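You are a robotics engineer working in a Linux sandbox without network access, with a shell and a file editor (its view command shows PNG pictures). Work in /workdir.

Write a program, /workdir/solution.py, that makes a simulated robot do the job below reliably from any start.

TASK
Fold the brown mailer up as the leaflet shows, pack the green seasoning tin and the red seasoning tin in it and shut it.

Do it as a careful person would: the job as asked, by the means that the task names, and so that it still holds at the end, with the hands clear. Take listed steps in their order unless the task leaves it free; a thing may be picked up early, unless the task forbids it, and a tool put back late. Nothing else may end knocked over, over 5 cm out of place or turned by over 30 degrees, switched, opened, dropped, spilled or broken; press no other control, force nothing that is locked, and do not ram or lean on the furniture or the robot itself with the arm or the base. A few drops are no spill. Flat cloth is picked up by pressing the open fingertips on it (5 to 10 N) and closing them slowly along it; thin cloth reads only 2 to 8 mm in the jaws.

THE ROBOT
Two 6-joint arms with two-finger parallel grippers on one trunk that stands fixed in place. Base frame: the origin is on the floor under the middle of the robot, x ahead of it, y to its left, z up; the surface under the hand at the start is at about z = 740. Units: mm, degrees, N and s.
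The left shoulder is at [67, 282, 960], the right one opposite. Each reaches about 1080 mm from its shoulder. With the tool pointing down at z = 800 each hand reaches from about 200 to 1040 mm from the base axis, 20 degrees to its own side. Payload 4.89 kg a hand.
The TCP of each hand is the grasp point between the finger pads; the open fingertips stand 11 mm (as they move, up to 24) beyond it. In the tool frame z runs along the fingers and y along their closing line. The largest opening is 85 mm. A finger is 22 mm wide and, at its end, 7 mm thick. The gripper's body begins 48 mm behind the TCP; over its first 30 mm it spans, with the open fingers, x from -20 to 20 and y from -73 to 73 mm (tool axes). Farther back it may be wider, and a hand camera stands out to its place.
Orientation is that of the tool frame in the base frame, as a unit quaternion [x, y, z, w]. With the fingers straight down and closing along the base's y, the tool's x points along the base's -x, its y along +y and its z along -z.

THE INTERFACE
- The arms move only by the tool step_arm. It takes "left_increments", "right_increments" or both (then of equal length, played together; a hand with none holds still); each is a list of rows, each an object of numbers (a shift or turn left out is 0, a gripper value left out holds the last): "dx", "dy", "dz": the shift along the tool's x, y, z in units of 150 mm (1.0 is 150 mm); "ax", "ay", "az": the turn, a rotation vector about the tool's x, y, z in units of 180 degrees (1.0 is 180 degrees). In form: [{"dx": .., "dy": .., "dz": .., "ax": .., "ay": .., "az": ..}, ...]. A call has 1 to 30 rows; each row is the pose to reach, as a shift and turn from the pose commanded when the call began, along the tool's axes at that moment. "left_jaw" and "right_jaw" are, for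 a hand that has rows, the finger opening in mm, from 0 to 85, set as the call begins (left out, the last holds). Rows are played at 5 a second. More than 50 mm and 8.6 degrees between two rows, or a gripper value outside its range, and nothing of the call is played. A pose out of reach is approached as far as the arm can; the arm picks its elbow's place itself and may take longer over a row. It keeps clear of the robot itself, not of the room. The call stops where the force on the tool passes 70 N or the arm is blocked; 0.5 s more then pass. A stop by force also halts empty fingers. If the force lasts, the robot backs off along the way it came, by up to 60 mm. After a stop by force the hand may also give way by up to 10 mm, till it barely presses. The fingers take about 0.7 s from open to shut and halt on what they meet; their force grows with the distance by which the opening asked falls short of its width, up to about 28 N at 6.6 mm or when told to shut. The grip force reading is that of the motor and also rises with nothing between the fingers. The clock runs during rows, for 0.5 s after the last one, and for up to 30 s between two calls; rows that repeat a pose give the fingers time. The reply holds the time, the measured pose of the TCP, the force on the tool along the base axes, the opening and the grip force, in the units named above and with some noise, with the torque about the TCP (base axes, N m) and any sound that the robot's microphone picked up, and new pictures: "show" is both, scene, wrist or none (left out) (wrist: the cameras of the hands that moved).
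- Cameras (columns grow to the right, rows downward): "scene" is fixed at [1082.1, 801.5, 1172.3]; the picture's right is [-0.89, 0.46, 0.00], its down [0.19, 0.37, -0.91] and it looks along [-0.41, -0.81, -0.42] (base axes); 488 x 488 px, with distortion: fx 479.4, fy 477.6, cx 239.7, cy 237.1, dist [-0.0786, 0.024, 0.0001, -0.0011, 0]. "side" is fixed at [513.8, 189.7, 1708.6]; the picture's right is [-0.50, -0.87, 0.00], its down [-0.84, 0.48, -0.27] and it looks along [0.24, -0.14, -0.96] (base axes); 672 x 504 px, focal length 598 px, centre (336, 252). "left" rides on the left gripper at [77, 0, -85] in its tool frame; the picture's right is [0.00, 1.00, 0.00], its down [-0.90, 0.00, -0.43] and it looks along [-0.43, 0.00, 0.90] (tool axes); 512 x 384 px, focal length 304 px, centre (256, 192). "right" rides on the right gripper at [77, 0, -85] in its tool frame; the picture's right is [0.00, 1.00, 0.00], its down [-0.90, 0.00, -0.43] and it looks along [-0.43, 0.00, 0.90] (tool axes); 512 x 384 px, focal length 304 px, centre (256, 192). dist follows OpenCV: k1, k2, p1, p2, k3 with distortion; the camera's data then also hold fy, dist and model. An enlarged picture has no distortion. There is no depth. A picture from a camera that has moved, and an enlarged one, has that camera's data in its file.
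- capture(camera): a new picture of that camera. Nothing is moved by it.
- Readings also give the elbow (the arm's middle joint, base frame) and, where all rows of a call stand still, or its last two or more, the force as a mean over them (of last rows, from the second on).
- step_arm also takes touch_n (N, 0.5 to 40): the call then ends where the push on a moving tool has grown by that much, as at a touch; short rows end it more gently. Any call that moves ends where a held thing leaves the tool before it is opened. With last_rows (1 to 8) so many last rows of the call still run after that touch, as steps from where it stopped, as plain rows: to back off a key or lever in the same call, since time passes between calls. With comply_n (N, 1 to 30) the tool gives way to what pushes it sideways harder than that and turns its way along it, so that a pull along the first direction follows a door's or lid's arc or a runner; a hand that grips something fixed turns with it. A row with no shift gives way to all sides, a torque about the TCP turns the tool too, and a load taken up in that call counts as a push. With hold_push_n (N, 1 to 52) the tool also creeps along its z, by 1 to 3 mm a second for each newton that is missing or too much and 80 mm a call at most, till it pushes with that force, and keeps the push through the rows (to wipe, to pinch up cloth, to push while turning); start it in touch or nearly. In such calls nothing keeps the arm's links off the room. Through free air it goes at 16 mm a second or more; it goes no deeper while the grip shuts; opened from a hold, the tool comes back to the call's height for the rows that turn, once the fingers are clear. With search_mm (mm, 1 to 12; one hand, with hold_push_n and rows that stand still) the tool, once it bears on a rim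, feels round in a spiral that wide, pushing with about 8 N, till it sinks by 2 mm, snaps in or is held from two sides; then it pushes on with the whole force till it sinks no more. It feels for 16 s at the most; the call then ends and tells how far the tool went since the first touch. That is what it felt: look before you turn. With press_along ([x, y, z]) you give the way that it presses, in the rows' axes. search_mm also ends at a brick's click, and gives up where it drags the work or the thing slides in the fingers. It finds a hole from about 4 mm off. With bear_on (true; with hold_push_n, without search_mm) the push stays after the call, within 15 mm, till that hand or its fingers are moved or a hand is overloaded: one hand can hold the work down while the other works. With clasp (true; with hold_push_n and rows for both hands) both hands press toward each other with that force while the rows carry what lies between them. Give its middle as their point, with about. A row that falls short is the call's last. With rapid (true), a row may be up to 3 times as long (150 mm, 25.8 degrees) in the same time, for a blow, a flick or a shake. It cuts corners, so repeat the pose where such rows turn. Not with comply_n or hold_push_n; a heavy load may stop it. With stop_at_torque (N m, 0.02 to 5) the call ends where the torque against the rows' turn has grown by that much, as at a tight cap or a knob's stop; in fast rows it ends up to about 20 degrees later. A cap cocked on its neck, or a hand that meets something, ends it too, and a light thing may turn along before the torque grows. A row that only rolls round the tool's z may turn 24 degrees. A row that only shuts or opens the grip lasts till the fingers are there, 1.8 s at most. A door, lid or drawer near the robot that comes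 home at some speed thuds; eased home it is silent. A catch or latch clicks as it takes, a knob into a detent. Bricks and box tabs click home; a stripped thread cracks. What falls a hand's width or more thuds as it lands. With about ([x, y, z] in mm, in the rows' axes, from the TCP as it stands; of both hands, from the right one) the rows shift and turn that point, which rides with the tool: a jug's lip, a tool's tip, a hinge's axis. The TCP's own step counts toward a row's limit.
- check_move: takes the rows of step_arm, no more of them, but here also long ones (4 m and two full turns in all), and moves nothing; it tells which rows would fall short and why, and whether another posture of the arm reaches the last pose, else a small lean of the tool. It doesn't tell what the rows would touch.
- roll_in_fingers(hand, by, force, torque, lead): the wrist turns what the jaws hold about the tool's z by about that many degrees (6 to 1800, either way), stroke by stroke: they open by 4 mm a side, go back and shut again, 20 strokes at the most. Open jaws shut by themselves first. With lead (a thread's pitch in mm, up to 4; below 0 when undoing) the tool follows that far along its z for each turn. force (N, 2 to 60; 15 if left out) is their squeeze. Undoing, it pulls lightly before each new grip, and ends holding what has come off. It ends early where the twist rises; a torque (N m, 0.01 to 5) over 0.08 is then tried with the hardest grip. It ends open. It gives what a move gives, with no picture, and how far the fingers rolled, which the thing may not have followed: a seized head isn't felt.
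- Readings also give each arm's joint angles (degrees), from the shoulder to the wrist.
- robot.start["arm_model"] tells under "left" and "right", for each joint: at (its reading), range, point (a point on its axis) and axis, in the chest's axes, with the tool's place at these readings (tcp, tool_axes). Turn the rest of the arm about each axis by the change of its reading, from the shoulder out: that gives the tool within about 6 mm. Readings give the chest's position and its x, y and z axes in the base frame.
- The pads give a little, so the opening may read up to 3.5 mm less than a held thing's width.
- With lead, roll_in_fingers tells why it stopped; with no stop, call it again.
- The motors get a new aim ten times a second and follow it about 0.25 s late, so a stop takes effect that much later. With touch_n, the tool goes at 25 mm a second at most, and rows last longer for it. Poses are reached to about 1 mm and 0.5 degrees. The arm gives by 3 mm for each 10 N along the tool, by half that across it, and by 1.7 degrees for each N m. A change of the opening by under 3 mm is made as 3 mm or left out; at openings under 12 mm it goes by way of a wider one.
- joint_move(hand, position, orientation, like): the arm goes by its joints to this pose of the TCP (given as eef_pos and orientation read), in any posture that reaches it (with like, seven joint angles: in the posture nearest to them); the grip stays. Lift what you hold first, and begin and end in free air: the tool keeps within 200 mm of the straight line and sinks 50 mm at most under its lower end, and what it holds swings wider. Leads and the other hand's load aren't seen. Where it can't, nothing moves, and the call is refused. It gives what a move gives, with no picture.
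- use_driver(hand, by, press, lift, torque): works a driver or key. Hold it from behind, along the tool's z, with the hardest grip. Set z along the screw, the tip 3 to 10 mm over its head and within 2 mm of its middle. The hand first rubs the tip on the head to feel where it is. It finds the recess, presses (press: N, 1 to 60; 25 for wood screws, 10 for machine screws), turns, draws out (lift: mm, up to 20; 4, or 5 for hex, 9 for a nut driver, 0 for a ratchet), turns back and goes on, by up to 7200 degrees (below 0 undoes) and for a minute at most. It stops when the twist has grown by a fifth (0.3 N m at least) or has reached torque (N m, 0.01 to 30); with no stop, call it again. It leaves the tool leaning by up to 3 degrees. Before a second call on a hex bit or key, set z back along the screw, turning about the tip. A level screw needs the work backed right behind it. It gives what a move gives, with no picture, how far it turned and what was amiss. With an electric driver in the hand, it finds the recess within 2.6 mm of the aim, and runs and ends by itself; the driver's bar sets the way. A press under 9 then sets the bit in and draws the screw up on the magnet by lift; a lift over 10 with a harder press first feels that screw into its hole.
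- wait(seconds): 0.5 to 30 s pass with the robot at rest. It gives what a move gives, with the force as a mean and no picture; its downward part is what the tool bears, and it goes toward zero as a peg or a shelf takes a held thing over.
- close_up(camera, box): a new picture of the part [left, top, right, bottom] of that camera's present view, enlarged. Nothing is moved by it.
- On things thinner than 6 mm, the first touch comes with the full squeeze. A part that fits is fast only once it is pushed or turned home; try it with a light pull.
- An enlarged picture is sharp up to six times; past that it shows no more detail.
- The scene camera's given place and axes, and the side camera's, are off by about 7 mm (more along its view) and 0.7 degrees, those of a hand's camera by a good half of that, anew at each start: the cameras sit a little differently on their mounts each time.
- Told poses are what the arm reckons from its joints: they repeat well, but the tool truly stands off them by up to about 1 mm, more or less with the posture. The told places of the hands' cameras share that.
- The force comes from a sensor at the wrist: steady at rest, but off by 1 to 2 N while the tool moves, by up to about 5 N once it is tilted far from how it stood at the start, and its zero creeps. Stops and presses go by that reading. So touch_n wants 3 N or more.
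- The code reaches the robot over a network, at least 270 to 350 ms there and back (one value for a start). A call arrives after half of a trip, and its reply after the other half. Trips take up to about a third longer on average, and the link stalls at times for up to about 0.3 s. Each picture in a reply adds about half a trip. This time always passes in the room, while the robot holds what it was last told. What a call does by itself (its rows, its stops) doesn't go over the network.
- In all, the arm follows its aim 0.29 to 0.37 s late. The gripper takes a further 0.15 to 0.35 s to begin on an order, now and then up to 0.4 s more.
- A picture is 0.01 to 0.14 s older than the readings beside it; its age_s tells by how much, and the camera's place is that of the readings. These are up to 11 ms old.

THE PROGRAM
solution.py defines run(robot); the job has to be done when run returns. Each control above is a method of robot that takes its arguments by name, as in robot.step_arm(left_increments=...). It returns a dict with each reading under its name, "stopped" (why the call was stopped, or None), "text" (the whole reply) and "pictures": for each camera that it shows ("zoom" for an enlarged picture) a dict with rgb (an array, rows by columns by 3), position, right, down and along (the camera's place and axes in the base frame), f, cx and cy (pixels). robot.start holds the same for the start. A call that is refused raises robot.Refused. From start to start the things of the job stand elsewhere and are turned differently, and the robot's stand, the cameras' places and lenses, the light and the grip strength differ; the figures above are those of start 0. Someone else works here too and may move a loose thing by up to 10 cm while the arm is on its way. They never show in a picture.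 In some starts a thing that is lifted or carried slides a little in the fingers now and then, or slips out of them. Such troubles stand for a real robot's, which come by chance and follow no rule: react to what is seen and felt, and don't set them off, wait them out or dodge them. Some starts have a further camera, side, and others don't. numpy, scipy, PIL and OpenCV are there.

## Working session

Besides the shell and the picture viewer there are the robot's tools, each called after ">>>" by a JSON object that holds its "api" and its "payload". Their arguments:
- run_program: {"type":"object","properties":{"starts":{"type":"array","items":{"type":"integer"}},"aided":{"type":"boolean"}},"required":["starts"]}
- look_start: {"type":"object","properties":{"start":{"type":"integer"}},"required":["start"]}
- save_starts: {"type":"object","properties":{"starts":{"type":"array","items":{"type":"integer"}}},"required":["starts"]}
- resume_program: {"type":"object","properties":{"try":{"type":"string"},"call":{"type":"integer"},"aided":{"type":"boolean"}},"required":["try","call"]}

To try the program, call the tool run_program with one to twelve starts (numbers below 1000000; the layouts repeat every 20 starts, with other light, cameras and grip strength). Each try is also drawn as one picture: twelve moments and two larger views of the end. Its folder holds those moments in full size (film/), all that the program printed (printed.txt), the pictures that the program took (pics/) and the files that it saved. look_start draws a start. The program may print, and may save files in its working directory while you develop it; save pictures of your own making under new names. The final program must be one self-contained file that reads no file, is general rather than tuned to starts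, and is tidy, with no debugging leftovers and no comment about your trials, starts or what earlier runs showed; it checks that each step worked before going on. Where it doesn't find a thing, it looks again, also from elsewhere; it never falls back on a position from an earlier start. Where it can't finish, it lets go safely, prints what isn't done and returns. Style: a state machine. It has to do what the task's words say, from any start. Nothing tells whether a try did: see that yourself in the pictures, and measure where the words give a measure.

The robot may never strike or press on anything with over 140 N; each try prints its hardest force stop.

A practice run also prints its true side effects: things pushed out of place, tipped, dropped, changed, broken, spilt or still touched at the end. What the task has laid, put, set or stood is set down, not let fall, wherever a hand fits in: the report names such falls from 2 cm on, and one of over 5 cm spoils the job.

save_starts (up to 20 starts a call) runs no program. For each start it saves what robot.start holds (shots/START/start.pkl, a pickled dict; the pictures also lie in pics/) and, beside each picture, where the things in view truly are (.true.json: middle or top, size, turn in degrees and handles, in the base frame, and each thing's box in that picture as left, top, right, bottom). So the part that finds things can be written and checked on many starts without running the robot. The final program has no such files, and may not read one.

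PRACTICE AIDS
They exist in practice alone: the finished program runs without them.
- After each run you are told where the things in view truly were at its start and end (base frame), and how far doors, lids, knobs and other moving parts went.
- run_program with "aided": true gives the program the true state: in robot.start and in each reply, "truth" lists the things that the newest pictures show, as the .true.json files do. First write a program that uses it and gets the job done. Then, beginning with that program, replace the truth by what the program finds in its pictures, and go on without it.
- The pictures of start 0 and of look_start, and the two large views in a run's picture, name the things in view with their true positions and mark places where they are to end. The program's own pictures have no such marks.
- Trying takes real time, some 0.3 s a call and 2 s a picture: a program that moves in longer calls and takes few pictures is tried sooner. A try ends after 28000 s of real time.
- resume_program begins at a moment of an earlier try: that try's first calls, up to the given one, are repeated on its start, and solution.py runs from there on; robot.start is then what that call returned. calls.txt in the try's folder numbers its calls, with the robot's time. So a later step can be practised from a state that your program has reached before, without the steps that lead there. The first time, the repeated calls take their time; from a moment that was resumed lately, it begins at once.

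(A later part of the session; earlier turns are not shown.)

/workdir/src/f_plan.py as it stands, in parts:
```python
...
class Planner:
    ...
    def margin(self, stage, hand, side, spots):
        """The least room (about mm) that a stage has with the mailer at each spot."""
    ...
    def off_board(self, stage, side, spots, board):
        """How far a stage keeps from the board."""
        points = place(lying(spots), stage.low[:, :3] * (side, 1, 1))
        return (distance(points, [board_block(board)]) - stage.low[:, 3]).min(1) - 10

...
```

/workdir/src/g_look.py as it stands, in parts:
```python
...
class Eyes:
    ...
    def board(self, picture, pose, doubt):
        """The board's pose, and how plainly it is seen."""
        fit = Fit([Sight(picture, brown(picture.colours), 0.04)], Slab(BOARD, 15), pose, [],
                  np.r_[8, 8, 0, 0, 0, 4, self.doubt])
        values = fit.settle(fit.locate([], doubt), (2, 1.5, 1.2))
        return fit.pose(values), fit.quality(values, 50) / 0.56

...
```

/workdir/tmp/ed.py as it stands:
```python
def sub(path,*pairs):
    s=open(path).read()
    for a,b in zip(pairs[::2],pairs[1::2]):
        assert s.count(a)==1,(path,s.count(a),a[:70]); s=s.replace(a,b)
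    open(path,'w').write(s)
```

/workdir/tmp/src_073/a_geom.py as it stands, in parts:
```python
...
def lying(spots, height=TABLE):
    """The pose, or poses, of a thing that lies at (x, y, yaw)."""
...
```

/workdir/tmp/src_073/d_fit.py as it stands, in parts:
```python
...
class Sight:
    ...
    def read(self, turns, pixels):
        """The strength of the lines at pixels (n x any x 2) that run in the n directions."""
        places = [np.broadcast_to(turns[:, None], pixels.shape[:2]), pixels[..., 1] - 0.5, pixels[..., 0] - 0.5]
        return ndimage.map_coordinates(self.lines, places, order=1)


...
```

```bash
cd /workdir && for s in 30 32 38 22; do echo "== $s"; grep -B4 -A1 "not locked" runs/076_start$s/notes.txt | head -16 | cut -c1-220; done; for s in 23 29; do echo "== $s"; grep -B4 -A1 "not shut" runs/076_start$s/notes.txt | head -14| cut -c1-220; done
```

```text
== 30
    327 ['heard: click, click']
    332 mailer q1.22 o+=90() t+=94() i+=85(86)
    334 mailer2 q1.19 o+=90() t+=84() i+=70(86)
  #334 1381s 525,-45,-87 i+=70 t+=84 o+=90
trouble (roll the first side over): the side wall is not locked
    353 mailer q1.20 o+=91() t+=92() i+=87(86)
    355 mailer2 q1.20 o+=91(90) t+=86() i+=71(86)
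  #355 1466s 524,-46,-87 
trouble (roll the first side over): the side wall is not locked
    375 mailer q1.25 o+=91() t+=92() i+=86(86)
    377 mailer2 q1.20 o+=91(90) t+=87() i+=68(86)
  #377 1559s 524,-46,-88 i+=68
trouble (roll the first side over): the side wall is not locked
    398 mailer q1.23 o+=91() t+=92() i+=87(86)
    400 mailer2 q1.21 o+=91(90) t+=86() i+=69(86)
  #400 1650s 523,-46,-88 
== 32
    284 ['heard: click, click']
    288 mailer q1.46 o+=90() t+=93() i+=86(85)
    290 mailer2 q1.46 o+=90(90) t+=87() i+=76(85)
  #290 1348s 453,200,-78 i+=76 t+=87 o+=90
trouble (roll the first side over): the side wall is not locked
    307 mailer q1.37 o+=90() t+=106() i+=98(85)
    310 mailer2 q1.42 o+=90(90) t+=90() i+=77(85)
  #310 1434s 452,200,-79 t+=90
trouble (roll the first side over): the side wall is not locked
    327 mailer q1.44 o+=90() t+=93() i+=86(85)
    330 mailer2 q1.36 o+=90(90) t+=88() i+=68(85)
  #330 1523s 452,200,-79 i+=68
trouble (roll the first side over): the side wall is not locked
    349 mailer q1.35 o+=90() t+=106() i+=97(86)
    352 mailer2 q1.35 o+=90(90) t+=87() i+=68(86)
  #352 1617s 451,200,-80 
== 38
    304 ['heard: click, click']
    309 mailer q1.34 o+=90() t+=93() i+=86(85)
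    311 mailer2 q1.36 o+=90(90) t+=82() i+=65(85)
  #311 1361s 670,20,-119 i+=65 t+=82 o+=90
trouble (roll the first side over): the side wall is not locked
    330 mailer q1.36 o+=90() t+=94() i+=86(85)
    332 mailer2 q1.41 o+=91(90) t+=89() i+=77(85)
  #332 1446s 670,20,-120 i+=77 t+=89
trouble (roll the first side over): the side wall is not locked
    352 mailer q1.36 o+=90() t+=93() i+=86(85)
    355 mailer2 q1.38 o+=90(90) t+=88() i+=77(85)
  #355 1535s 669,20,-121 
trouble (roll the first side over): the side wall is not locked
    373 mailer q1.35 o+=91() t+=93() i+=86(85)
    375 mailer2 q1.37 o+=90(90) t+=89() i+=78(85)
  #375 1621s 668,20,-121 
== 22
    307 ['heard: click, click']
    311 mailer q1.34 o-=90() t-=93() i-=86(86)
    313 mailer2 q1.26 o-=90(90) t-=81() i-=71(86)
  #313 1346s 557,-74,-106 i-=71 t-=81 o-=90
trouble (roll the first side over): the side wall is not locked
    332 mailer q1.27 o-=90() t-=104() i-=97(86)
    335 mailer2 q1.24 o-=90(90) t-=86() i-=73(86)
  #335 1436s 557,-73,-105 i-=73 t-=86
trouble (roll the first side over): the side wall is not locked
    355 mailer q1.27 o-=90() t-=105() i-=97(85)
    357 mailer2 q1.27 o-=90(90) t-=86() i-=73(85)
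  #357 1522s 556,-72,-104 
trouble (roll the first side over): the side wall is not locked
    377 mailer q1.27 o-=90() t-=107() i-=99(85)
    379 mailer2 q1.25 o-=90(90) t-=84() i-=71(85)
  #379 1616s 556,-73,-104 i-=71
== 23
  #631 2794s 550,197,-75 
    670 mailer q1.44 li=55(54) tu=57(55)
    673 mailer2 q1.46 li=55(54) tu=55(55)
  #673 2969s 548,196,-75 tu=55 li=55
trouble (shut the lid): the lid is not shut
    715 mailer q1.41  prior off 8 li=55(54) tu=56(55)
    719 mailer2 q1.47 li=55(54) tu=54(55)
  #719 3167s 552,198,-77 
trouble (shut the lid): the lid is not shut
    764 mailer q1.42 li=55(54) tu=56(55)
    768 mailer2 q1.47 li=54(54) tu=54(55)
  #768 3351s 555,199,-78 
trouble (shut the lid): the lid is not shut
    813 mailer q1.37  prior off 8 li=55(54) tu=55(55)
== 29
  #562 2513s 571,200,-74 
    604 mailer q1.55 li=55(53) tu=58(55)
    607 mailer2 q1.56 li=54(53) tu=55(55)
  #607 2651s 570,199,-74 tu=55 li=54
trouble (shut the lid): the lid is not shut
    648 mailer q1.43  prior off 10 li=55(54) tu=56(55)
    652 mailer2 q1.49 li=54(54) tu=55(55)
  #652 2822s 575,201,-76 
trouble (shut the lid): the lid is not shut
    696 mailer q1.45  prior off 9 li=55(54) tu=56(55)
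    699 mailer2 q1.52 li=54(54) tu=55(55)
  #699 3011s 579,203,-78 
trouble (shut the lid): the lid is not shut
    744 mailer q1.43  prior off 9 li=55(54) tu=56(55)
```

```bash
cd /workdir && cat src/f_plan.py; free -m; ls runs/076_start25/pics
```

```text
# ---------------------------------------------------------------- where to work

def outline_of(folds, names=PANELS):
    """Points along the edges of the named panels."""
    points, poses = [], panel_poses(folds)
    for name in names:
        corners = np.c_[PANELS[name][3], np.zeros(len(PANELS[name][3]))]
        for a, b in zip(corners, np.roll(corners, 1, 0)):
            points += list(place(poses[name], np.linspace(a, b, int(np.linalg.norm(b - a) / 35) + 1, endpoint=False)))
    return np.array(points)[np.unique(np.round(np.array(points) / 14), axis=0, return_index=True)[1]]


BOARD_OUTLINE = np.array([(x, y, 5) for x in np.linspace(-60, 60, 5) for y in np.linspace(-95, 95, 7)])


def board_block(spot):
    return block(lying(spot), (*-BOARD[:2] / 2, 0), (*BOARD[:2] / 2, BOARD[2] + TIN[2]))


class Stage:
    """What a step needs: a hold, unbroken ways for the working hand, and the table under some points.

    `moving` is how costly it is to move the mailer just before this stage; with None it stays where it is.
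    """

    def __init__(self, hold, ways, folds, moving, on_table=()):
        self.hold_name, self.hold, self.ways, self.moving = hold, HOLDS.get(hold), ways, moving
        self.work = np.concatenate(ways)
        self.held = np.array([self.hold.pose, self.hold.entry]) if hold else np.zeros((0, 4, 4))
        points = [(x, y) for x in (-93, 93) for y in (-54, 54)] + list(on_table)
        if hold:
            points.append(place(self.hold.pose, 20 * Z)[:2])
        self.on_table = np.c_[points, np.zeros(len(points))]
        shape = hand_balls(30)
        hands = place(np.concatenate([self.work, self.held]), shape[:, :3]).reshape(-1, 3)
        self.outline = outline_of(folds)
        balls = np.vstack([np.c_[hands, np.resize(shape[:, 3], len(hands))], np.c_[self.outline, 0 * self.outline[:, 0]]])
        self.low = balls[balls[:, 2] - balls[:, 3] < 60]


def make_stages():
    walls = {"front": 90, "back": 90, "tuck": 20}
    half = {**walls, **{name: 90 for name in BOXED if name[1] == -1}}
    boxed = {**BOXED, "tuck": 20}
    stroke = {name: [edge.at(0, 7, 6), edge.at(edge.angle)] for name, edge in EDGES.items()}
    ears, wing = [ear_way(1), ear_way(-1)], [wing_way(0)]
    side = [stroke["side"], [SIDE_UP[0], SIDE_UP[-1]] + [ROLL[k][0] for k in (0, 3, 5, 7)] + [SQUEEZE @ shift(0, 0, -90)]]
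    lid = [on_lid(*LID_DOWN[0]) @ shift(0, 0, -40), on_lid(*LID_DOWN[-1]), on_lid(*TUCK_IN[-2]), on_lid(*LID_HOME[-1])]
    return {
        "crease front": Stage("floor", [stroke["front"]], {}, None, [(-35, -125)]),
        "crease tuck": Stage("lid", [stroke["tuck"]], {}, 2.0, [(-20, 286)]),
        "back": Stage("flap", [[UNDER_LID[1], UNDER_LID[4], LID_OVER[2], LID_OVER[7], LID_OVER[-1]],
                               [on_wall(1, 58, 45), on_wall(1, 110), on_wall(1, 156)]], {}, 2.0),
        "front": Stage("flap", [[UNDER_FRONT[1], UNDER_FRONT[-1], on_wall(-1, 72), on_wall(-1, 156),
                                 shift(60 * Z) @ on_wall(-1, 72, 12)]], walls, 2.5),
        "first ears": Stage("inside", ears, walls, 2.5),
        "first side": Stage("inside", side, walls, 3.0, [(232, 0)]),
        "second ears": Stage("wall", ears, half, 0.8),
        "second side": Stage("wall", side, half, 0.8, [(232, 0)]),
        "second wing": Stage("wall", wing, boxed, 0.8),
        "first wing": Stage("wall", wing, boxed, 0.8),
        "tuck": Stage("wall", [[on_tuck(0, 20) @ shift(0, 0, -50)] + [on_tuck(*step) for step in TUCK_OVER[1::2]]], boxed, 1.0),
        "pack": Stage(None, [np.array([TIN_IN[0], tin_rest(SLOT), tin_rest(-SLOT)]) @ TIN_GRIP], boxed, 1.2),
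        "shut": Stage("edge", [lid], boxed, None),
    }


STAGES = make_stages()


def travel(a, b):
    """The effort of sliding the mailer from each of the spots a to each of the spots b."""
    far = np.linalg.norm(a[:, None, :2] - b[None, :, :2], axis=2)
    turned = abs(wrap(a[:, None, 2] - b[None, :, 2]))
    return np.where(far + turned < 1, 0, 1 + far / 400 + turned / 60)


def circling(leg):
    """Card under two fingers only turns while it slides, so a leg that mostly turns goes in small loops."""
    loops = int((abs(leg[-1, 2] - leg[0, 2]) / 0.25 - np.linalg.norm(np.diff(leg[:, :2], axis=0), axis=1).sum()) / 90 + 0.8)
    if loops < 1:
        return leg
    parts = np.linspace(0, 1, 10 * loops + len(leg))
    spots = np.column_stack([np.interp(parts, np.linspace(0, 1, len(leg)), column) for column in leg.T])
    return spots + 14 * np.column_stack([sin(360 * loops * parts), cos(360 * loops * parts) - 1, 0 * parts])


class Planner:
    """Chooses where the board waits, and for each stage where the mailer lies and which hand works on which side."""

    def __init__(self, rig, table, leaflet):
        self.arms, self.table, self.blocks = rig.arms, table, room_blocks(table, leaflet)
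        self.resting = {hand: rig.balls_at(hand, rig.resting[hand]) for hand in HANDS}
        self.random = np.random.default_rng(1)
        grid = np.mgrid[250:1000:25, -800:800:25].reshape(2, -1).T.astype(float)
        self.grid = grid[inland(table, np.c_[grid, np.full(len(grid), TABLE)]) > 55]
        far = np.max([np.linalg.norm(self.grid - arm.base[:2], axis=1) for arm in rig.arms.values()], axis=0)
        self.spots = np.array([(x, y, yaw) for x, y in self.grid[far < 950] for yaw in range(-180, 180, 15)])
        self.margins = {}

    def reach(self, hand, poses, blocks, opening=30.0):
        """The room that one arm has at poses (any shape x 4 x 4), with its joints and balls."""
        shape = hand_balls(opening)
        joints, room = self.arms[hand].solve(poses)
        centres, radii = self.arms[hand].balls(joints, shape)
        links = slice(len(shape), None)
        room = np.min([room, (distance(centres, blocks) - radii).min(1),
                       (centres[:, links, 2] - radii[links]).min(1) - TABLE,
                       (distance(centres[:, :len(shape)], [TRUNK]) - shape[:, 3]).min(1),
                       apart(centres, radii, *self.resting[other(hand)])], axis=0)
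        size = poses.shape[:-2]
        return room.reshape(size), joints.reshape(size + (6,)), centres.reshape(size + (-1, 3)), radii

    def margin(self, stage, hand, side, spots):
        """The least room (about mm) that a stage has with the mailer at each spot."""
        boxes = lying(spots)
        margin = inland(self.table, place(boxes, stage.on_table * (side, 1, 1))).min(1) + 5
        for arm, pose in [(hand, pose) for pose in stage.work] + [(other(hand), pose) for pose in stage.held]:
            left = margin > 0
            margin[left] = np.minimum(margin[left], self.arms[arm].solve(boxes[left] @ sided(pose, side))[1])
        left = margin > 0
        if not left.any():
            return margin
        boxes = boxes[left]
        room, joints, centres, radii = self.reach(hand, boxes[:, None] @ sided(stage.work, side), self.blocks)
        jumps = abs(np.diff(joints[..., 5], axis=1)) > 180
        jumps[:, np.cumsum([len(way) for way in stage.ways])[:-1] - 1] = False
        limits = [margin[left], room.min(1), np.where(jumps.any(1), -99, 99),
                  distance(place(boxes, stage.outline * (side, 1, 1)), self.blocks).min(1)]
        if stage.hold:
            room, _, holder, _ = self.reach(other(hand), boxes[:, None] @ sided(stage.held, side), self.blocks)
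            fingers, rest = slice(0, -len(Arm.LINK_BALLS) - 2), slice(-len(Arm.LINK_BALLS) - 2, None)
            limits += [room.min(1), apart(centres[:, :, rest], radii[rest], holder[:, :1], radii).min(1),
                       apart(centres[:, :, fingers], radii[fingers], holder[:, :1, rest], radii[rest]).min(1)]
        margin[left] = np.min(limits, axis=0)
        return margin

    def off_board(self, stage, side, spots, board):
        """How far a stage keeps from the board."""
        points = place(lying(spots), stage.low[:, :3] * (side, 1, 1))
        return (distance(points, [board_block(board)]) - stage.low[:, 3]).min(1) - 10

    def slide(self, outline, start, goal, blocks, margins=(22, 16, 10, 4)):
        """Spots, close together, that lead a thing over the table from start to goal; None if there is no way."""
        goal = vec(*goal[:2], start[2] + wrap(goal[2] - start[2]))

        def room(spots):
            poses = lying(spots)
            points = place(poses, outline)
            return np.min([distance(points, blocks).min(-1), points[..., 0].min(-1) - 100,
                           inland(self.table, poses[..., :3, 3]) - 45], axis=0)

        given, parts = room(np.array([start, goal])), np.linspace(0, 1, 13)[1:, None]
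        for margin in margins:
            ways = np.tile(np.linspace(start, goal, 4), (900, 1, 1))
            amounts = self.random.uniform(0, 1, (899, 1, 1)) * (190, 190, 0.4 * abs(goal[2] - start[2]) + 20)
            ways[1:, 1:3] += self.random.normal(0, 1, (899, 2, 3)) * amounts
            ways = ways[np.argsort(np.linalg.norm(np.diff(ways, axis=1) * (1, 1, 3), axis=2).sum(1))]
            for batch in np.array_split(ways, 30):
                dense = (batch[:, :-1, None] * (1 - parts) + batch[:, 1:, None] * parts).reshape(len(batch), -1, 3)
                off = np.linalg.norm((dense[:, :, None] - (start, goal)) * (1, 1, 3), axis=3)
                good = (room(dense) >= np.minimum(margin, (given - 1 + 0.04 * off).min(2))).all(1)
                if good.any():
                    return np.vstack([start, dense[good.argmax()]])
        return None

    def parkings(self, board):
        """Places for the board, far from the two arms' common ground, each with a hand that reaches the tins there."""
        spots = np.c_[self.grid, np.full(len(self.grid), board[2])]
        points = place(lying(spots), BOARD_OUTLINE)
        free = (inland(self.table, points).min(1) > 8) & (distance(points, self.blocks).min(1) > 25)
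        spots, found = spots[free], []
        for hand in HANDS:
            grips = [[shift(0, y, BOARD[2]) @ turn(Z, yaw) @ TIN_GRIP for yaw in (90, -90)] for y in (-50, 50)]
            grips = np.array(grips + [[BOARD_PRESS, HALF_TURN @ BOARD_PRESS]])
            room = self.reach(hand, lying(spots)[:, None, None] @ grips, self.blocks, 76)[0].max(2).min(1)
            left = spots[room > 25]
            while len(left):
                found.append((left[np.linalg.norm(left[:, :2] - board[:2], axis=1).argmax()], hand))
                left = left[np.linalg.norm(left[:, :2] - found[-1][0][:2], axis=1) > 110]
        return [(spot, hand) for spot, hand in found if 150 < np.linalg.norm(spot[:2] - board[:2]) < 700]

    def sequence(self, margins, start, first):
        """The cheapest choice of a spot, a hand and a side for each stage, if this side is rolled first."""
        spots, cost, trail = self.spots, 1.5 * travel(start[None], self.spots)[0], []
        for name, margin in margins.items():
            sides = [first] if name.startswith("first") else [-first] if name.startswith("second") else SIDES
            roles = [(hand, side) for hand, side in margin if side in sides]
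            choices = np.array([margin[role] for role in roles])
            best, before = choices.max(0), np.arange(len(spots))
            if STAGES[name].moving:
                cheap, good = np.argsort(cost)[:80], np.flatnonzero(best > 3)
                total = cost[cheap, None] + STAGES[name].moving * travel(spots[cheap], spots[good])
                better = total.min(0) < cost[good]
                before[good[better]], cost[good[better]] = cheap[total.argmin(0)][better], total.min(0)[better]
            cost = cost + np.where(best > 3, 3 * (1 - np.minimum(best, 40) / 40) ** 2 + 20 / np.clip(best, 1, 40), np.inf)
            trail.append((name, roles, choices, before))
        stations, index = {}, cost.argmin()
        for name, roles, choices, before in reversed(trail):
            stations[name] = (spots[index], *roles[choices[:, index].argmax()], choices[:, index].max())
            index = before[index]
        return cost.min(), stations

    def plan(self, blank, board):
        """Returns the board's parking spot and, for each stage, (spot, working hand, side, margin)."""
        spots = self.spots
        margins = {name: {role: self.margin(stage, *role, spots) for role in itertools.product(HANDS, SIDES)}
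                   for name, stage in STAGES.items()}
        off_home = distance(place(lying(spots), outline_of(SHUT)), [board_block(board)]).min(1) - 5
        margins["shut"] = {role: np.minimum(margin, off_home) for role, margin in margins["shut"].items()}
        plans = []
        for parking, hand in self.parkings(board):
            left = {name: {} for name in STAGES}
            for name, (worker, side) in itertools.product(STAGES, margins["shut"]):
                if name != "pack" or worker == hand:
                    margin = left[name][worker, side] = margins[name][worker, side].copy()
                    near = (margin > 3) & (np.linalg.norm(spots[:, :2] - parking[:2], axis=1) < 480)
                    margin[near] = np.minimum(margin[near], self.off_board(STAGES[name], side, spots[near], parking))
            for first in SIDES:
                cost, stations = self.sequence(left, blank, first)
                if np.isfinite(cost):
                    plans.append((cost + np.linalg.norm(parking[:2] - board[:2]) / 500, parking, stations, left))
        for _, parking, stations, self.margins in sorted(plans, key=lambda entry: entry[0]):
            box = block(lying(stations["shut"][0]), (-95, -56, 0), (95, 56, 68))
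            slides = ((BOARD_OUTLINE, board, parking, panel_blocks(lying(blank), {})),
                      (outline_of({}), blank, stations["crease front"][0], [board_block(parking)]),
                      (BOARD_OUTLINE, parking, board, [box]))
            if all(self.slide(shape, a, b, self.blocks + more, [26]) is not None for shape, a, b, more in slides):
                return parking, stations
        raise Trouble("there is no place on the table where both hands can work on the mailer")

    def replan(self, stations, failed, here):
        """New stations for a stage that the arms did not manage at its station, and for the stages after it."""
        spot, hand, side, _ = stations[failed]
        near = (np.linalg.norm(self.spots[:, :2] - spot[:2], axis=1) < 60) & (abs(wrap(self.spots[:, 2] - spot[2])) < 20)
        self.margins[failed][hand, side][near] = 0
        names = list(STAGES)[list(STAGES).index(failed):]
        cost, new = self.sequence({name: self.margins[name] for name in names}, here, stations["first side"][2])
        return new if np.isfinite(cost) else {}

               total        used        free      shared  buff/cache   available
Mem:            3984         339        3397          13         474        3644
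Swap:              0           0           0
000_left.json
000_left.png
000_right.json
000_right.png
000_scene.json
000_scene.png
000_side.json
000_side.png
005_left.json
005_left.png
007_left.json
007_left.png
010_left.json
010_left.png
012_right.json
012_right.png
015_right.json
015_right.png
017_right.json
017_right.png
021_left.json
021_left.png
024_left.json
024_left.png
```

```bash
cd /workdir
python3 - <<'EOF'
exec(open('tmp/ed.py').read())
sub('src/f_plan.py','''        """The least room (about mm) that a stage has with the mailer at each spot."""
        boxes = lying(spots)
''','''        """The least room (about mm) that a stage has with the mailer at each spot."""
        if len(spots) > 200:
            return np.concatenate([self.margin(stage, hand, side, half) for half in np.array_split(spots, 2)])
        boxes = lying(spots)
''','''        """How far a stage keeps from the board."""
''','''        """How far a stage keeps from the board."""
        if len(spots) > 200:
            return np.concatenate([self.off_board(stage, side, half, board) for half in np.array_split(spots, 2)])
''','''margins[name][worker, side].copy()''','''margins[name][worker, side].astype(np.float16)''',
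'''choices = np.array([margin[role] for role in roles])''','''choices = np.array([margin[role] for role in roles], float)''')
EOF
OMP_NUM_THREADS=1 python3 tmp/mem.py 5; cat tmp/u4.py; cat src/d_fit.py
```

```text
{'table': array([ 206., -136., -135.]), 'leaflet': array([1035.,   25., -125.]), 'blank': array([ 825.,  225., -168.]), 'board': array([ 515.,  -18., -170.])}
8712 57.35383129119873 peak MB 84.137496 169.816
[ 650. -400. -170.] [((np.float64(650.0), np.float64(50.0), np.float64(-135.0)), 'r', 1, 46), ((np.float64(650.0), np.float64(50.0), np.float64(-135.0)), 'r', -1, 43), ((np.float64(650.0), np.float64(50.0), np.float64(-135.0)), 'r', -1, 35), ((np.float64(650.0), np.float64(50.0), np.float64(-135.0)), 'l', -1, 23), ((np.float64(650.0), np.float64(50.0), np.float64(-135.0)), 'r', 1, 37), ((np.float64(650.0), np.float64(50.0), np.float64(-135.0)), 'r', 1, 66), ((np.float64(675.0), np.float64(50.0), np.float64(-90.0)), 'l', -1, 57), ((np.float64(675.0), np.float64(50.0), np.float64(-90.0)), 'l', -1, 41), ((np.float64(675.0), np.float64(50.0), np.float64(-90.0)), 'l', -1, 67), ((np.float64(675.0), np.float64(50.0), np.float64(-90.0)), 'r', 1, 65), ((np.float64(675.0), np.float64(50.0), np.float64(-90.0)), 'l', -1, 49), ((np.float64(675.0), np.float64(50.0), np.float64(-90.0)), 'r', 1, 99), ((np.float64(675.0), np.float64(50.0), np.float64(-90.0)), 'l', -1, 34)]
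import sys; sys.path.insert(0,'/workdir/tmp')
from lg import *
FULL = {n: 'brown mailer ' + ({'front': 'front wall', 'back': 'back wall', 'lid': 'lid', 'tuck': 'tuck flap'}.get(n) or ('left ', 'right ')[n[1] > 0] + {'outer': 'outer wall', 'top': 'wall top', 'inner': 'inner wall', 'wing': 'lid wing'}.get(n[0], n[0])) for n in PANELS if n != 'floor'}
eyes=bare_eyes(); cache={}
def entry(run,call):
    if run not in cache: cache[run]=one(run)
    return [e for e in cache[run] if e['call']==call][0]
def again(e,args=None):
    s=e['seen'][0]; eyes.fixes,eyes.doubt=s['fixes'].copy(),s['doubt'].copy(); return eyes.mailer([epic(eyes,x) for x in [e]+[entry(e['run'],c) for c in s.get('earlier',[])]],*(args or s['args']))
def truth(e): return {n:t['now'] for n,f in FULL.items() for t in e['truth'] or [] if t['name']==f}
if __name__=='__main__':
    ims=[]
    for a in sys.argv[1:]:
        run,call=a.split(':'); e=entry(run,int(call)); r=again(e); print(a,'%.2f'%r[1],sh(r[2]),'| true',sh({n:v for n,v in truth(e).items() if n in r[2]}))
        ims.append(label(overlay(*Eyes.last,zoom=1.5),a))
    sheet(ims,2)


# ---------------------------------------------------------------- fitting a thing's edges to pictures

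class Sight:
    """The sharp lines of an image, sorted by their direction. Soft ones, like the wood's grain, are left out."""

    TURNS = 12

    def __init__(self, picture, image, grain):
        self.picture = picture
        image = image.reshape(image.shape[:2] + (-1,)).astype(np.float32)
        fine = image - cv2.GaussianBlur(image, (0, 0), 3).reshape(image.shape)
        down, right = np.gradient(fine, axis=(0, 1))
        ys, xs = np.mgrid[-7:8, -7:8]
        self.lines = np.zeros((self.TURNS,) + image.shape[:2], np.float32)
        for index, angle in enumerate(np.arange(self.TURNS) * 180 / self.TURNS):
            across, along = xs * cos(angle) + ys * sin(angle), ys * cos(angle) - xs * sin(angle)
            streak = np.exp(-along ** 2 / 20 - across ** 2).astype(np.float32)
            slope = (right * cos(angle) + down * sin(angle)).astype(np.float32)
            steady = cv2.filter2D(slope, -1, streak / streak.sum()).reshape(image.shape)
            energy = (steady ** 2).sum(2) + 0.3 * cv2.filter2D((slope ** 2).sum(2), -1, streak / streak.sum())
            energy = cv2.GaussianBlur(energy, (0, 0), 1.0)
            level = np.log(energy + max(grain ** 2, 1.5 * np.median(energy[picture.open])))
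            self.lines[index] = np.tanh(np.maximum(level - cv2.GaussianBlur(level, (0, 0), 4), 0) / 0.7) * picture.open

    def turns(self, normals):
        return np.round(np.arctan2(normals[:, 1], normals[:, 0]) / np.pi * self.TURNS).astype(int) % self.TURNS

    def read(self, turns, pixels):
        """The strength of the lines at pixels (n x any x 2) that run in the n directions."""
        places = [np.broadcast_to(turns[:, None], pixels.shape[:2]), pixels[..., 1] - 0.5, pixels[..., 0] - 0.5]
        return ndimage.map_coordinates(self.lines, places, order=1)


def along_outline(corners, spacing):
    """Points on an outline, and the directions out of it there."""
    corners = np.c_[corners, np.zeros(len(corners))]
    winding = np.sign(np.cross(corners, np.roll(corners, -1, 0))[:, 2].sum())
    points, outs = [], []
    for a, b in zip(corners, np.roll(corners, -1, 0)):
        count = round(np.linalg.norm(b - a) / spacing)
        points += [a + (b - a) * (k + 0.5) / count for k in range(count)]
        outs += [np.cross(unit(b - a), Z) * winding for _ in range(count)]
    return np.array(points).reshape(-1, 3), np.array(outs).reshape(-1, 3)


class MailerFigure:
    """The mailer's cut edges, creases and slots. Its parts are the panels, and its joints are their creases."""

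    NAMES = list(PANELS)

    def __init__(self):
        self.labels = np.full((1200, 1200), -1, np.int32)
        for index, name in enumerate(self.NAMES):
            cv2.fillPoly(self.labels, [np.round((np.array(PANELS[name][3]) + 300) * 2).astype(np.int32)], index)
        self.parents = np.array([self.NAMES.index(PANELS[name][0] or name) for name in self.NAMES])
        rows = []
        for index, name in enumerate(self.NAMES):
            points, outs = along_outline(PANELS[name][3], 6)
            for point, out, beyond in zip(points, outs, self.label(points + outs)):
                if beyond < 0 or self.parents[beyond] != index:
                    rows.append((index, point + CARD / 2 * Z, out, index and beyond == self.parents[index]))
        rows += [(0, vec(86 * a, y * b, 1.2 * CARD), X, False) for a in SIDES for b in SIDES for y in (20, 25, 31, 36)]
        self.part, self.points, self.outs, self.crease = (np.array(column) for column in zip(*rows))
        self.crease = self.crease.astype(bool)

    def label(self, points):
        cells = np.clip((points[..., :2] + 300) * 2 + 0.5, 0, 1199).astype(int)
        return self.labels[cells[..., 1], cells[..., 0]]

    def parts(self, joints):
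        return np.array(list(panel_poses(dict(zip(self.NAMES[1:], joints))).values()))

    def edges(self, parts, eye):
        """What an eye sees: the part of each point, its flat place, the edge's direction and its weight."""
        own, parent = parts[self.part], parts[self.parents[self.part]]
        points = (own[:, :3, :3] @ self.points[..., None])[..., 0] + own[:, :3, 3]
        view = ((eye - points)[:, None] @ own[:, :3, :3])[:, 0]
        beside = (parent[:, None, :3, 2] @ own[:, :3, :3])[:, 0]
        hollow = (view[:, 2] > 0) & ((view * beside).sum(1) > 0)
        corner = (Z + beside) / np.maximum(1 + beside[:, 2:], 0.8) * np.where(hollow, 1.0, -0.85)[:, None]
        face = np.outer(np.sign(view[:, 2]) * ((view * self.outs).sum(1) < 0), Z)
        flat = self.points + CARD / 2 * np.where(self.crease[:, None], corner, face)
        weights = np.where(self.crease, (beside[:, 2] < 0.8) * np.where(hollow, 0.4, 0.8), 1.0)
        backs = inverse(parts)
        ends, starts = place(backs, points), place(backs, eye[None])
        part = (CARD / 2 - starts[..., 2]) / (ends[..., 2] - starts[..., 2] + 1e-9)
        indices = np.arange(len(parts))[:, None]
        hit = (self.label(starts + (ends - starts) * np.clip(part, 0, 1)[..., None]) == indices) & (part > 0)
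        hit &= (part < 1 - 1.5 / np.linalg.norm(view, axis=1)) & (indices != self.part)
        seen = (weights > 0) & ~hit.any(0)
        return self.part[seen], flat[seen], np.cross(Z, self.outs)[seen], weights[seen]


class Slab:
    """The outline of a flat rigid thing, as it stands out from what is around it, and maybe a label on its top."""

    def __init__(self, size, radius, label=None):
        self.height = size[2]
        self.points, self.outs = along_outline(rounded(*size[:2], radius), 4)
        self.label = along_outline(rounded(*label, 0.1), 4) if label else (np.zeros((0, 3)), np.zeros((0, 3)))

    def parts(self, joints):
        return np.eye(4)[None]

    def edges(self, parts, eye):
        far = ((eye - self.points) * self.outs).sum(1) < 0
        points = np.vstack([self.points + np.outer(far * self.height, Z), self.label[0] + self.height * Z])
        outs = np.vstack([self.outs, self.label[1]])
        return np.zeros(len(points), int), points, np.cross(Z, outs), np.ones(len(points))


def nudge(values):
    """The pose of a small shift and turn."""
    pose = shift(values[:3])
    pose[:3, :3] = Rotation.from_rotvec(np.radians(values[3:6])).as_matrix()
    return pose


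class Fit:
    """Lays a figure over the lines of some sights.

    Its values are six changes of the pose, six of each hand's camera, and the figure's joints. Each is expected
    within its spread of where it begins.
    """

    MISS = 0.25

    def __init__(self, sights, figure, pose, joints, spreads):
        self.sights, self.figure, self.base = sights, figure, pose
        self.expected, self.spreads = np.r_[np.zeros(18), joints], np.asarray(spreads, float)

    def pose(self, values):
        return self.base @ nudge(values)

    def viewer(self, sight, values):
        """The camera, seen from the thing."""
        first = 6 + 6 * HANDS.index(sight.picture.hand)
        return inverse(self.pose(values)) @ sight.picture.camera @ nudge(values[first:first + 6])

    def outline(self, sight, values, parts):
        """The visible edge points, with their pixels, the edges' normals in the picture and their weights."""
        camera = self.viewer(sight, values)
        part, flat, tangents, weights = self.figure.edges(parts, camera[:3, 3])
        both = sight.picture.pixels(place(parts[part], np.stack([flat, flat + tangents], 1)), camera)
        run = both[:, 1] - both[:, 0]
        length = np.linalg.norm(run, axis=1) + 1e-9
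        weights = weights * np.minimum(length / np.median(length), 1) if len(part) else weights
        return part, flat, both[:, 0], run[:, ::-1] * (1, -1) / length[:, None], weights

    def evidence(self, values):
        """For each part of the figure: how much of its edges is in sight, and how much of that is found."""
        parts = self.figure.parts(values[18:])
        shown, found = np.zeros((2, len(parts)))
        for sight in self.sights:
            part, _, pixels, normals, weights = self.outline(sight, values, parts)
            weights = weights * (sight.picture.sample(sight.picture.open, pixels) > 0.99)
            shown += np.bincount(part, weights, len(parts))
            found += np.bincount(part, weights * sight.read(sight.turns(normals), pixels[:, None])[:, 0], len(parts))
        return shown, found

    def quality(self, values, least):
        """The share of the visible edges that is found, of at least so many points."""
        shown, found = self.evidence(values)
        return found.sum() / max(shown.sum(), least)

    def merit(self, values):
        shown, found = self.evidence(values)
        doubt = ((values - self.expected)[6:] / np.maximum(self.spreads[6:], 1e-6)) ** 2
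        return found.sum() - self.MISS * shown.sum() - 0.3 * doubt.sum()

    def settle(self, values, widths, rigid=False):
        """Pull the edges onto the lines within ever smaller widths (pixels)."""
        free = np.flatnonzero(self.spreads[:18] if rigid else self.spreads)
        values, expected, offsets = values.copy(), np.r_[values[:6], self.expected[6:]], np.arange(-9.0, 10.0)
        for width in widths:
            parts = self.figure.parts(values[18:])
            trials = values + 0.05 * np.eye(len(values))[free]
            shapes = [self.figure.parts(trial[18:]) if index >= 18 else parts for index, trial in zip(free, trials)]
            stiffness = np.diag(self.spreads[free] ** -2.0)
            pull = stiffness @ (expected - values)[free]
            for sight in self.sights:
                part, flat, pixels, normals, weights = self.outline(sight, values, parts)
                window = np.exp(-0.5 * (offsets / width) ** 2)
                near = sight.read(sight.turns(normals), pixels[:, None] + offsets[:, None] * normals[:, None]) ** 2 * window
                weights = weights * near.sum(1) / (near.sum(1) + 0.6) / (3 + width ** 2) / 3
                moved = [sight.picture.pixels(place(shape[part], flat[:, None])[:, 0], self.viewer(sight, trial))
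                         for shape, trial in zip(shapes, trials)]
                slopes = ((np.array(moved) - pixels) * normals).sum(2) / 0.05
                stiffness += slopes * weights @ slopes.T
                pull += slopes @ (weights * (near @ offsets) / (near.sum(1) + 1e-6)) * (1 + 1.5 / width ** 2)
            values[free] += np.linalg.solve(stiffness, pull)
        return values

    def sweep(self, values, index, angles):
        """The best of some angles for one joint."""
        trials = np.tile(values, (len(angles), 1))
        trials[:, index] = angles
        return max([values, *trials], key=self.merit)

    def elsewhere(self, joints, reach, swing, count):
        """The likeliest places of the thing after it has been pushed over the table."""
        sight, parts = self.sights[0], self.figure.parts(joints)
        camera = self.viewer(sight, self.expected)
        part, flat, tangents, weights = self.figure.edges(parts, camera[:3, 3])
        pick = slice(None, None, len(part) // 170 + 1)
        pairs, weights = place(parts[part], np.stack([flat, flat + tangents], 1))[pick], weights[pick]
        cell = 7 * np.linalg.norm(camera[:3, 3]) / sight.picture.f
        wide = (ndimage.maximum_filter(sight.lines, (1, 7, 7)) - 1.6 * self.MISS) * sight.picture.open
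        steps, yaws = np.arange(-(reach // cell), reach // cell + 1) * cell, np.arange(-swing, swing + 1, 3)
        shifts = np.stack(np.meshgrid(steps, steps, [0], indexing="ij"), -1).reshape(-1, 1, 3)
        scores = []
        for yaw in yaws:
            turned = place(turn(Z, yaw), pairs)
            run = np.diff(sight.picture.pixels(turned, camera), axis=1)[:, 0]
            at = np.clip(sight.picture.pixels(turned[:, 0] + shifts, camera), 0, vec(*wide.shape[:0:-1]) - 1)
            scores.append(wide[sight.turns(run[:, ::-1] * (1, -1)), at[..., 1].astype(int), at[..., 0].astype(int)])
        scores = np.reshape(np.array(scores) @ weights, (len(yaws), len(steps), len(steps)))
        peaks = np.argwhere(scores == ndimage.maximum_filter(scores, 3))
        peaks = peaks[np.argsort(-scores[tuple(peaks.T)])[:count]]
        return [vec(steps[a], steps[b], 0, 0, 0, yaws[yaw]) for yaw, a, b in peaks]

    def locate(self, joints, doubt):
        """Find the thing's pose for these joints. The greater the doubt, the farther off it is sought."""
        still = np.r_[np.zeros(18), joints]
        found = [self.settle(still, widths, rigid=True) for widths in ((2, 2, 1.5), (4, 3, 2, 1.5))]
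        for pose in self.elsewhere(joints, 130 + 40 * doubt, min(39 * (1 + doubt), 180), 5):
            found.append(self.settle(np.r_[pose, still[6:]], (4, 3, 2, 1.5), rigid=True))
        return max(found, key=lambda values: self.merit(values) - min(np.linalg.norm(values[:6]) / 3, 4))
```

```bash
cd /workdir && OMP_NUM_THREADS=1 python3 tmp/u4.py 076_start30:332 076_start30:334 076_start38:309 076_start38:311
```

```text
076_start30:332 1.22 o+=90 t+=94 i+=85 | true i+=86
076_start30:334 1.19 o+=90 t+=84 i+=70 | true i+=86
076_start38:309 1.34 o+=90 t+=93 i+=86 | true i+=85
076_start38:311 1.36 o+=90 t+=82 i+=65 | true o+=90 i+=85
```

View /workdir/tmp/m.png

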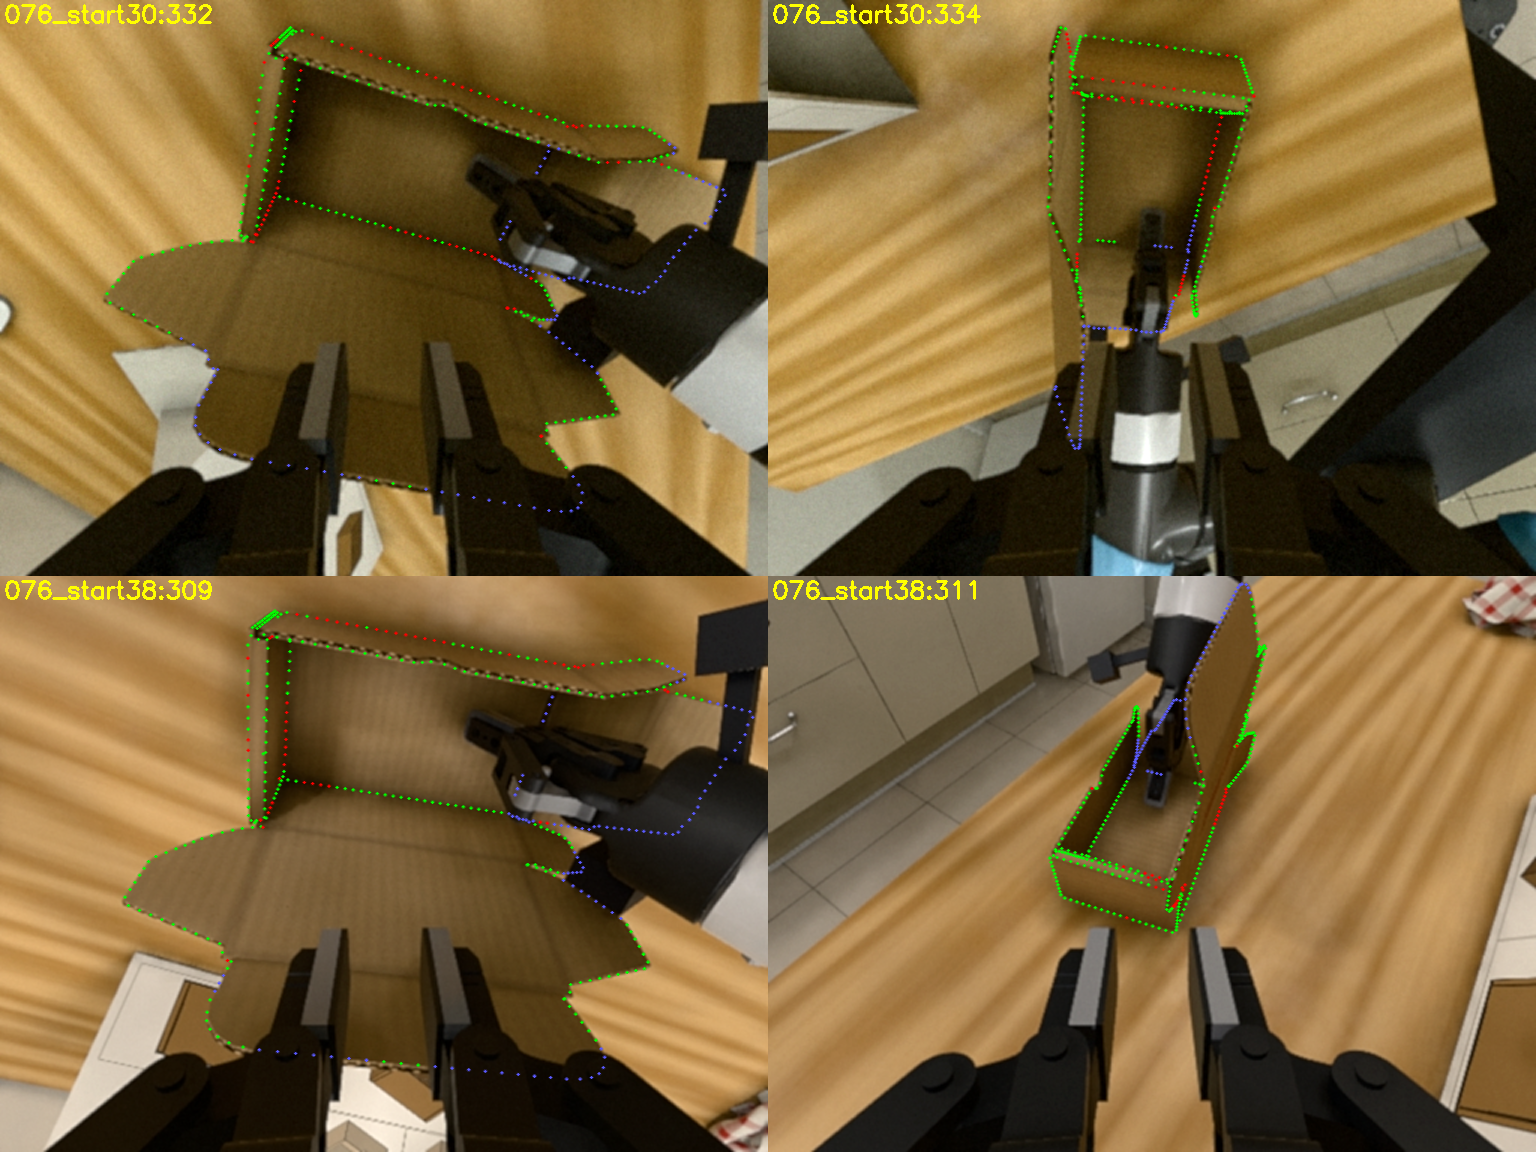

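```bash
cd /workdir && OMP_NUM_THREADS=1 python3 tmp/u5.py 076 2>&1 | tail -30; for s in 23 29 26 28; do echo == $s; grep -m1 park runs/076_start$s/notes.txt; grep '#' runs/076_start$s/notes.txt | tail -n +17 | head -7; done; for s in 20 24 27 36 37 39; do echo == $s; grep -m1 park runs/073_start$s/notes.txt;  grep '#' runs/073_start$s/notes.txt | tail -4; done; grep -c heard runs/076*/notes.txt
```

```text
Traceback (most recent call last):
  File "/workdir/tmp/u5.py", line 6, in <module>
    run=os.path.basename(d); L=one(run); S=sorted((c,pickle.loads(v)[0]) for c,v in pickle.load(open(d+'/saved.pkl','rb')).items())
                               ~~~^^^^^
  File "/workdir/tmp/lg.py", line 23, in one
    L=pickle.load(open(sorted(glob.glob('/workdir/runs/'+run+'*'))[0]+'/log.pkl','rb'))
                  ~~~~^^^^^^^^^^^^^^^^^^^^^^^^^^^^^^^^^^^^^^^^^^^^^^^^^^^^^^^^^^^^^^^^
FileNotFoundError: [Errno 2] No such file or directory: '/workdir/runs/076_start25/log.pkl'
== 23
  park [725.  250.   30.8] (350,200,-45)r-36 l-36 l-34 (450,225,-75)l-36 r+29 (500,325,-75)r+47 (550,175,-45)l-21 (550,200,-75)l-33 l-34 r+34 l-34 l+34 l-18
  #510 2281s 552,200,-75 w-=98
  #538 2449s 549,197,-74 w+=98
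  #568 2593s 551,198,-76 tu=70 li=-19
  #603 2700s 550,197,-75 
  #631 2794s 550,197,-75 
  #673 2969s 548,196,-75 tu=55 li=55
  #719 3167s 552,198,-77 
== 29
  park [850.  300.   -1.7] (450,250,-60)r-32 l-41 l-22 l-49 (475,300,-75)r+36 r+27 (575,200,-75)l-25 l-42 l-47 r+47 r+47 l+47 l-37
  #448 2049s 573,200,-74 w-=98
  #480 2211s 575,201,-74 w+=101
  #498 2340s 568,200,-74 tu=70 li=-19
  #533 2443s 571,200,-74 
  #562 2513s 571,200,-74 
  #607 2651s 570,199,-74 tu=55 li=54
  #652 2822s 575,201,-76 
== 26
  park [725.  225.    1.4] (375,250,-45)r-30 l-30 l-30 l-30 (550,150,-60)l-23 l-27 (550,150,-90)r+47 (550,275,-90)r+29 r+29 l-48 (500,100,0)l+42 l+42 r+42
  #419 1956s 549,275,-89 w+=95
  #448 2093s 556,278,-90 w-=101
  #503 2329s 502,116,-5 tu=68 li=-20
  #537 2440s 501,117,-5 
  #561 2495s 501,118,-5 
  #606 2638s 499,113,-5 tu=112 li=92
  #623 2696s 499,113,-5 
== 28
  park [ 725.  -350.    88.2] (525,-25,-120)l-37 r+37 r+37 r+57 l-32 l-44 (650,125,-105)r+41 r+41 r+41 l-41 l-41 r+41 l-35
  #376 1826s 655,123,-105 li=-3 w+=96
  #403 1953s 656,121,-106 w-=101
  #419 2057s 658,120,-105 tu=68 li=-20
  #452 2143s 659,120,-106 
  #478 2206s 660,121,-106 
  #517 2336s 661,120,-105 tu=111 li=91
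  #533 2374s 661,120,-105 
== 20
  park [ 750.  -475.    92.3] (525,-25,-60)l-48 l-48 l-41 l-48 r+31 r+48 l-48 (650,100,-105)l-36 l-52 r+58 l-50 r+58 l-54
  #465 2248s 648,95,-104 
  #492 2321s 648,95,-104 
  #527 2465s 646,96,-104 tu=83 li=93
  #557 2542s 646,96,-104 
== 24
  park [ 675.  -425.   114.9] (650,0,-135)r+43 r-39 r-32 l-26 r+53 r+68 (600,-25,-105)l-36 l-36 l-56 (675,75,-105)r+41 l-41 r+41 l-33
  #489 2220s 672,75,-104 
  #513 2284s 672,76,-104 
  #550 2426s 670,75,-104 tu=84 li=92
  #565 2461s 670,75,-104 
== 27
  park [825.   25.  170.3] (425,150,-120)r+42 r+41 r+18 (475,50,-90)r+49 l-23 l-42 r+42 (625,275,-90)r+38 r+38 l-33 l-38 r+38 l-30
  #455 2208s 624,274,-89 
  #481 2274s 624,274,-89 
  #521 2408s 623,273,-89 tu=83 li=92
  #537 2453s 623,273,-89 
== 36
  park [875.  100.   43.8] (450,200,-75)r+29 l-31 l-15 l-44 r+29 r+28 (575,100,-60)l-43 l-45 l-45 (450,100,-45)r+43 l-49 l+49 l-46
  #624 2869s 450,102,-45 
  #631 2888s 449,101,-45 
  #672 3052s 450,101,-45 tu=113 li=93
  #686 3091s 450,101,-45 
== 37
  park [875.   50.  115.7] (475,75,-60)r-42 l-39 l-38 (525,50,-75)r+44 l-37 l-47 r+35 (575,225,-75)r+45 r+45 (600,325,-75)l-48 l-50 l+74 l-38
  #511 2355s 601,320,-74 
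  #540 2433s 599,320,-74 
  #584 2576s 600,320,-74 tu=84 li=92
  #599 2618s 600,320,-74 
== 39
  park [ 675.  -450.    15.5] (650,-125,-45)l-44 l+44 l+30 r+19 l-53 l-28 (650,50,-105)r+43 r+43 r+43 l-43 l-43 r+43 l-41
  #431 2103s 648,48,-105 
  #459 2170s 647,48,-105 
  #495 2310s 647,47,-105 tu=84 li=92
  #509 2346s 647,47,-105 
runs/076_start21/notes.txt:1
runs/076_start22/notes.txt:1
runs/076_start23/notes.txt:2
runs/076_start25/notes.txt:0
runs/076_start26/notes.txt:2
runs/076_start28/notes.txt:2
runs/076_start29/notes.txt:2
runs/076_start30/notes.txt:1
runs/076_start31/notes.txt:0
runs/076_start32/notes.txt:1
runs/076_start34/notes.txt:0
runs/076_start38/notes.txt:1
```

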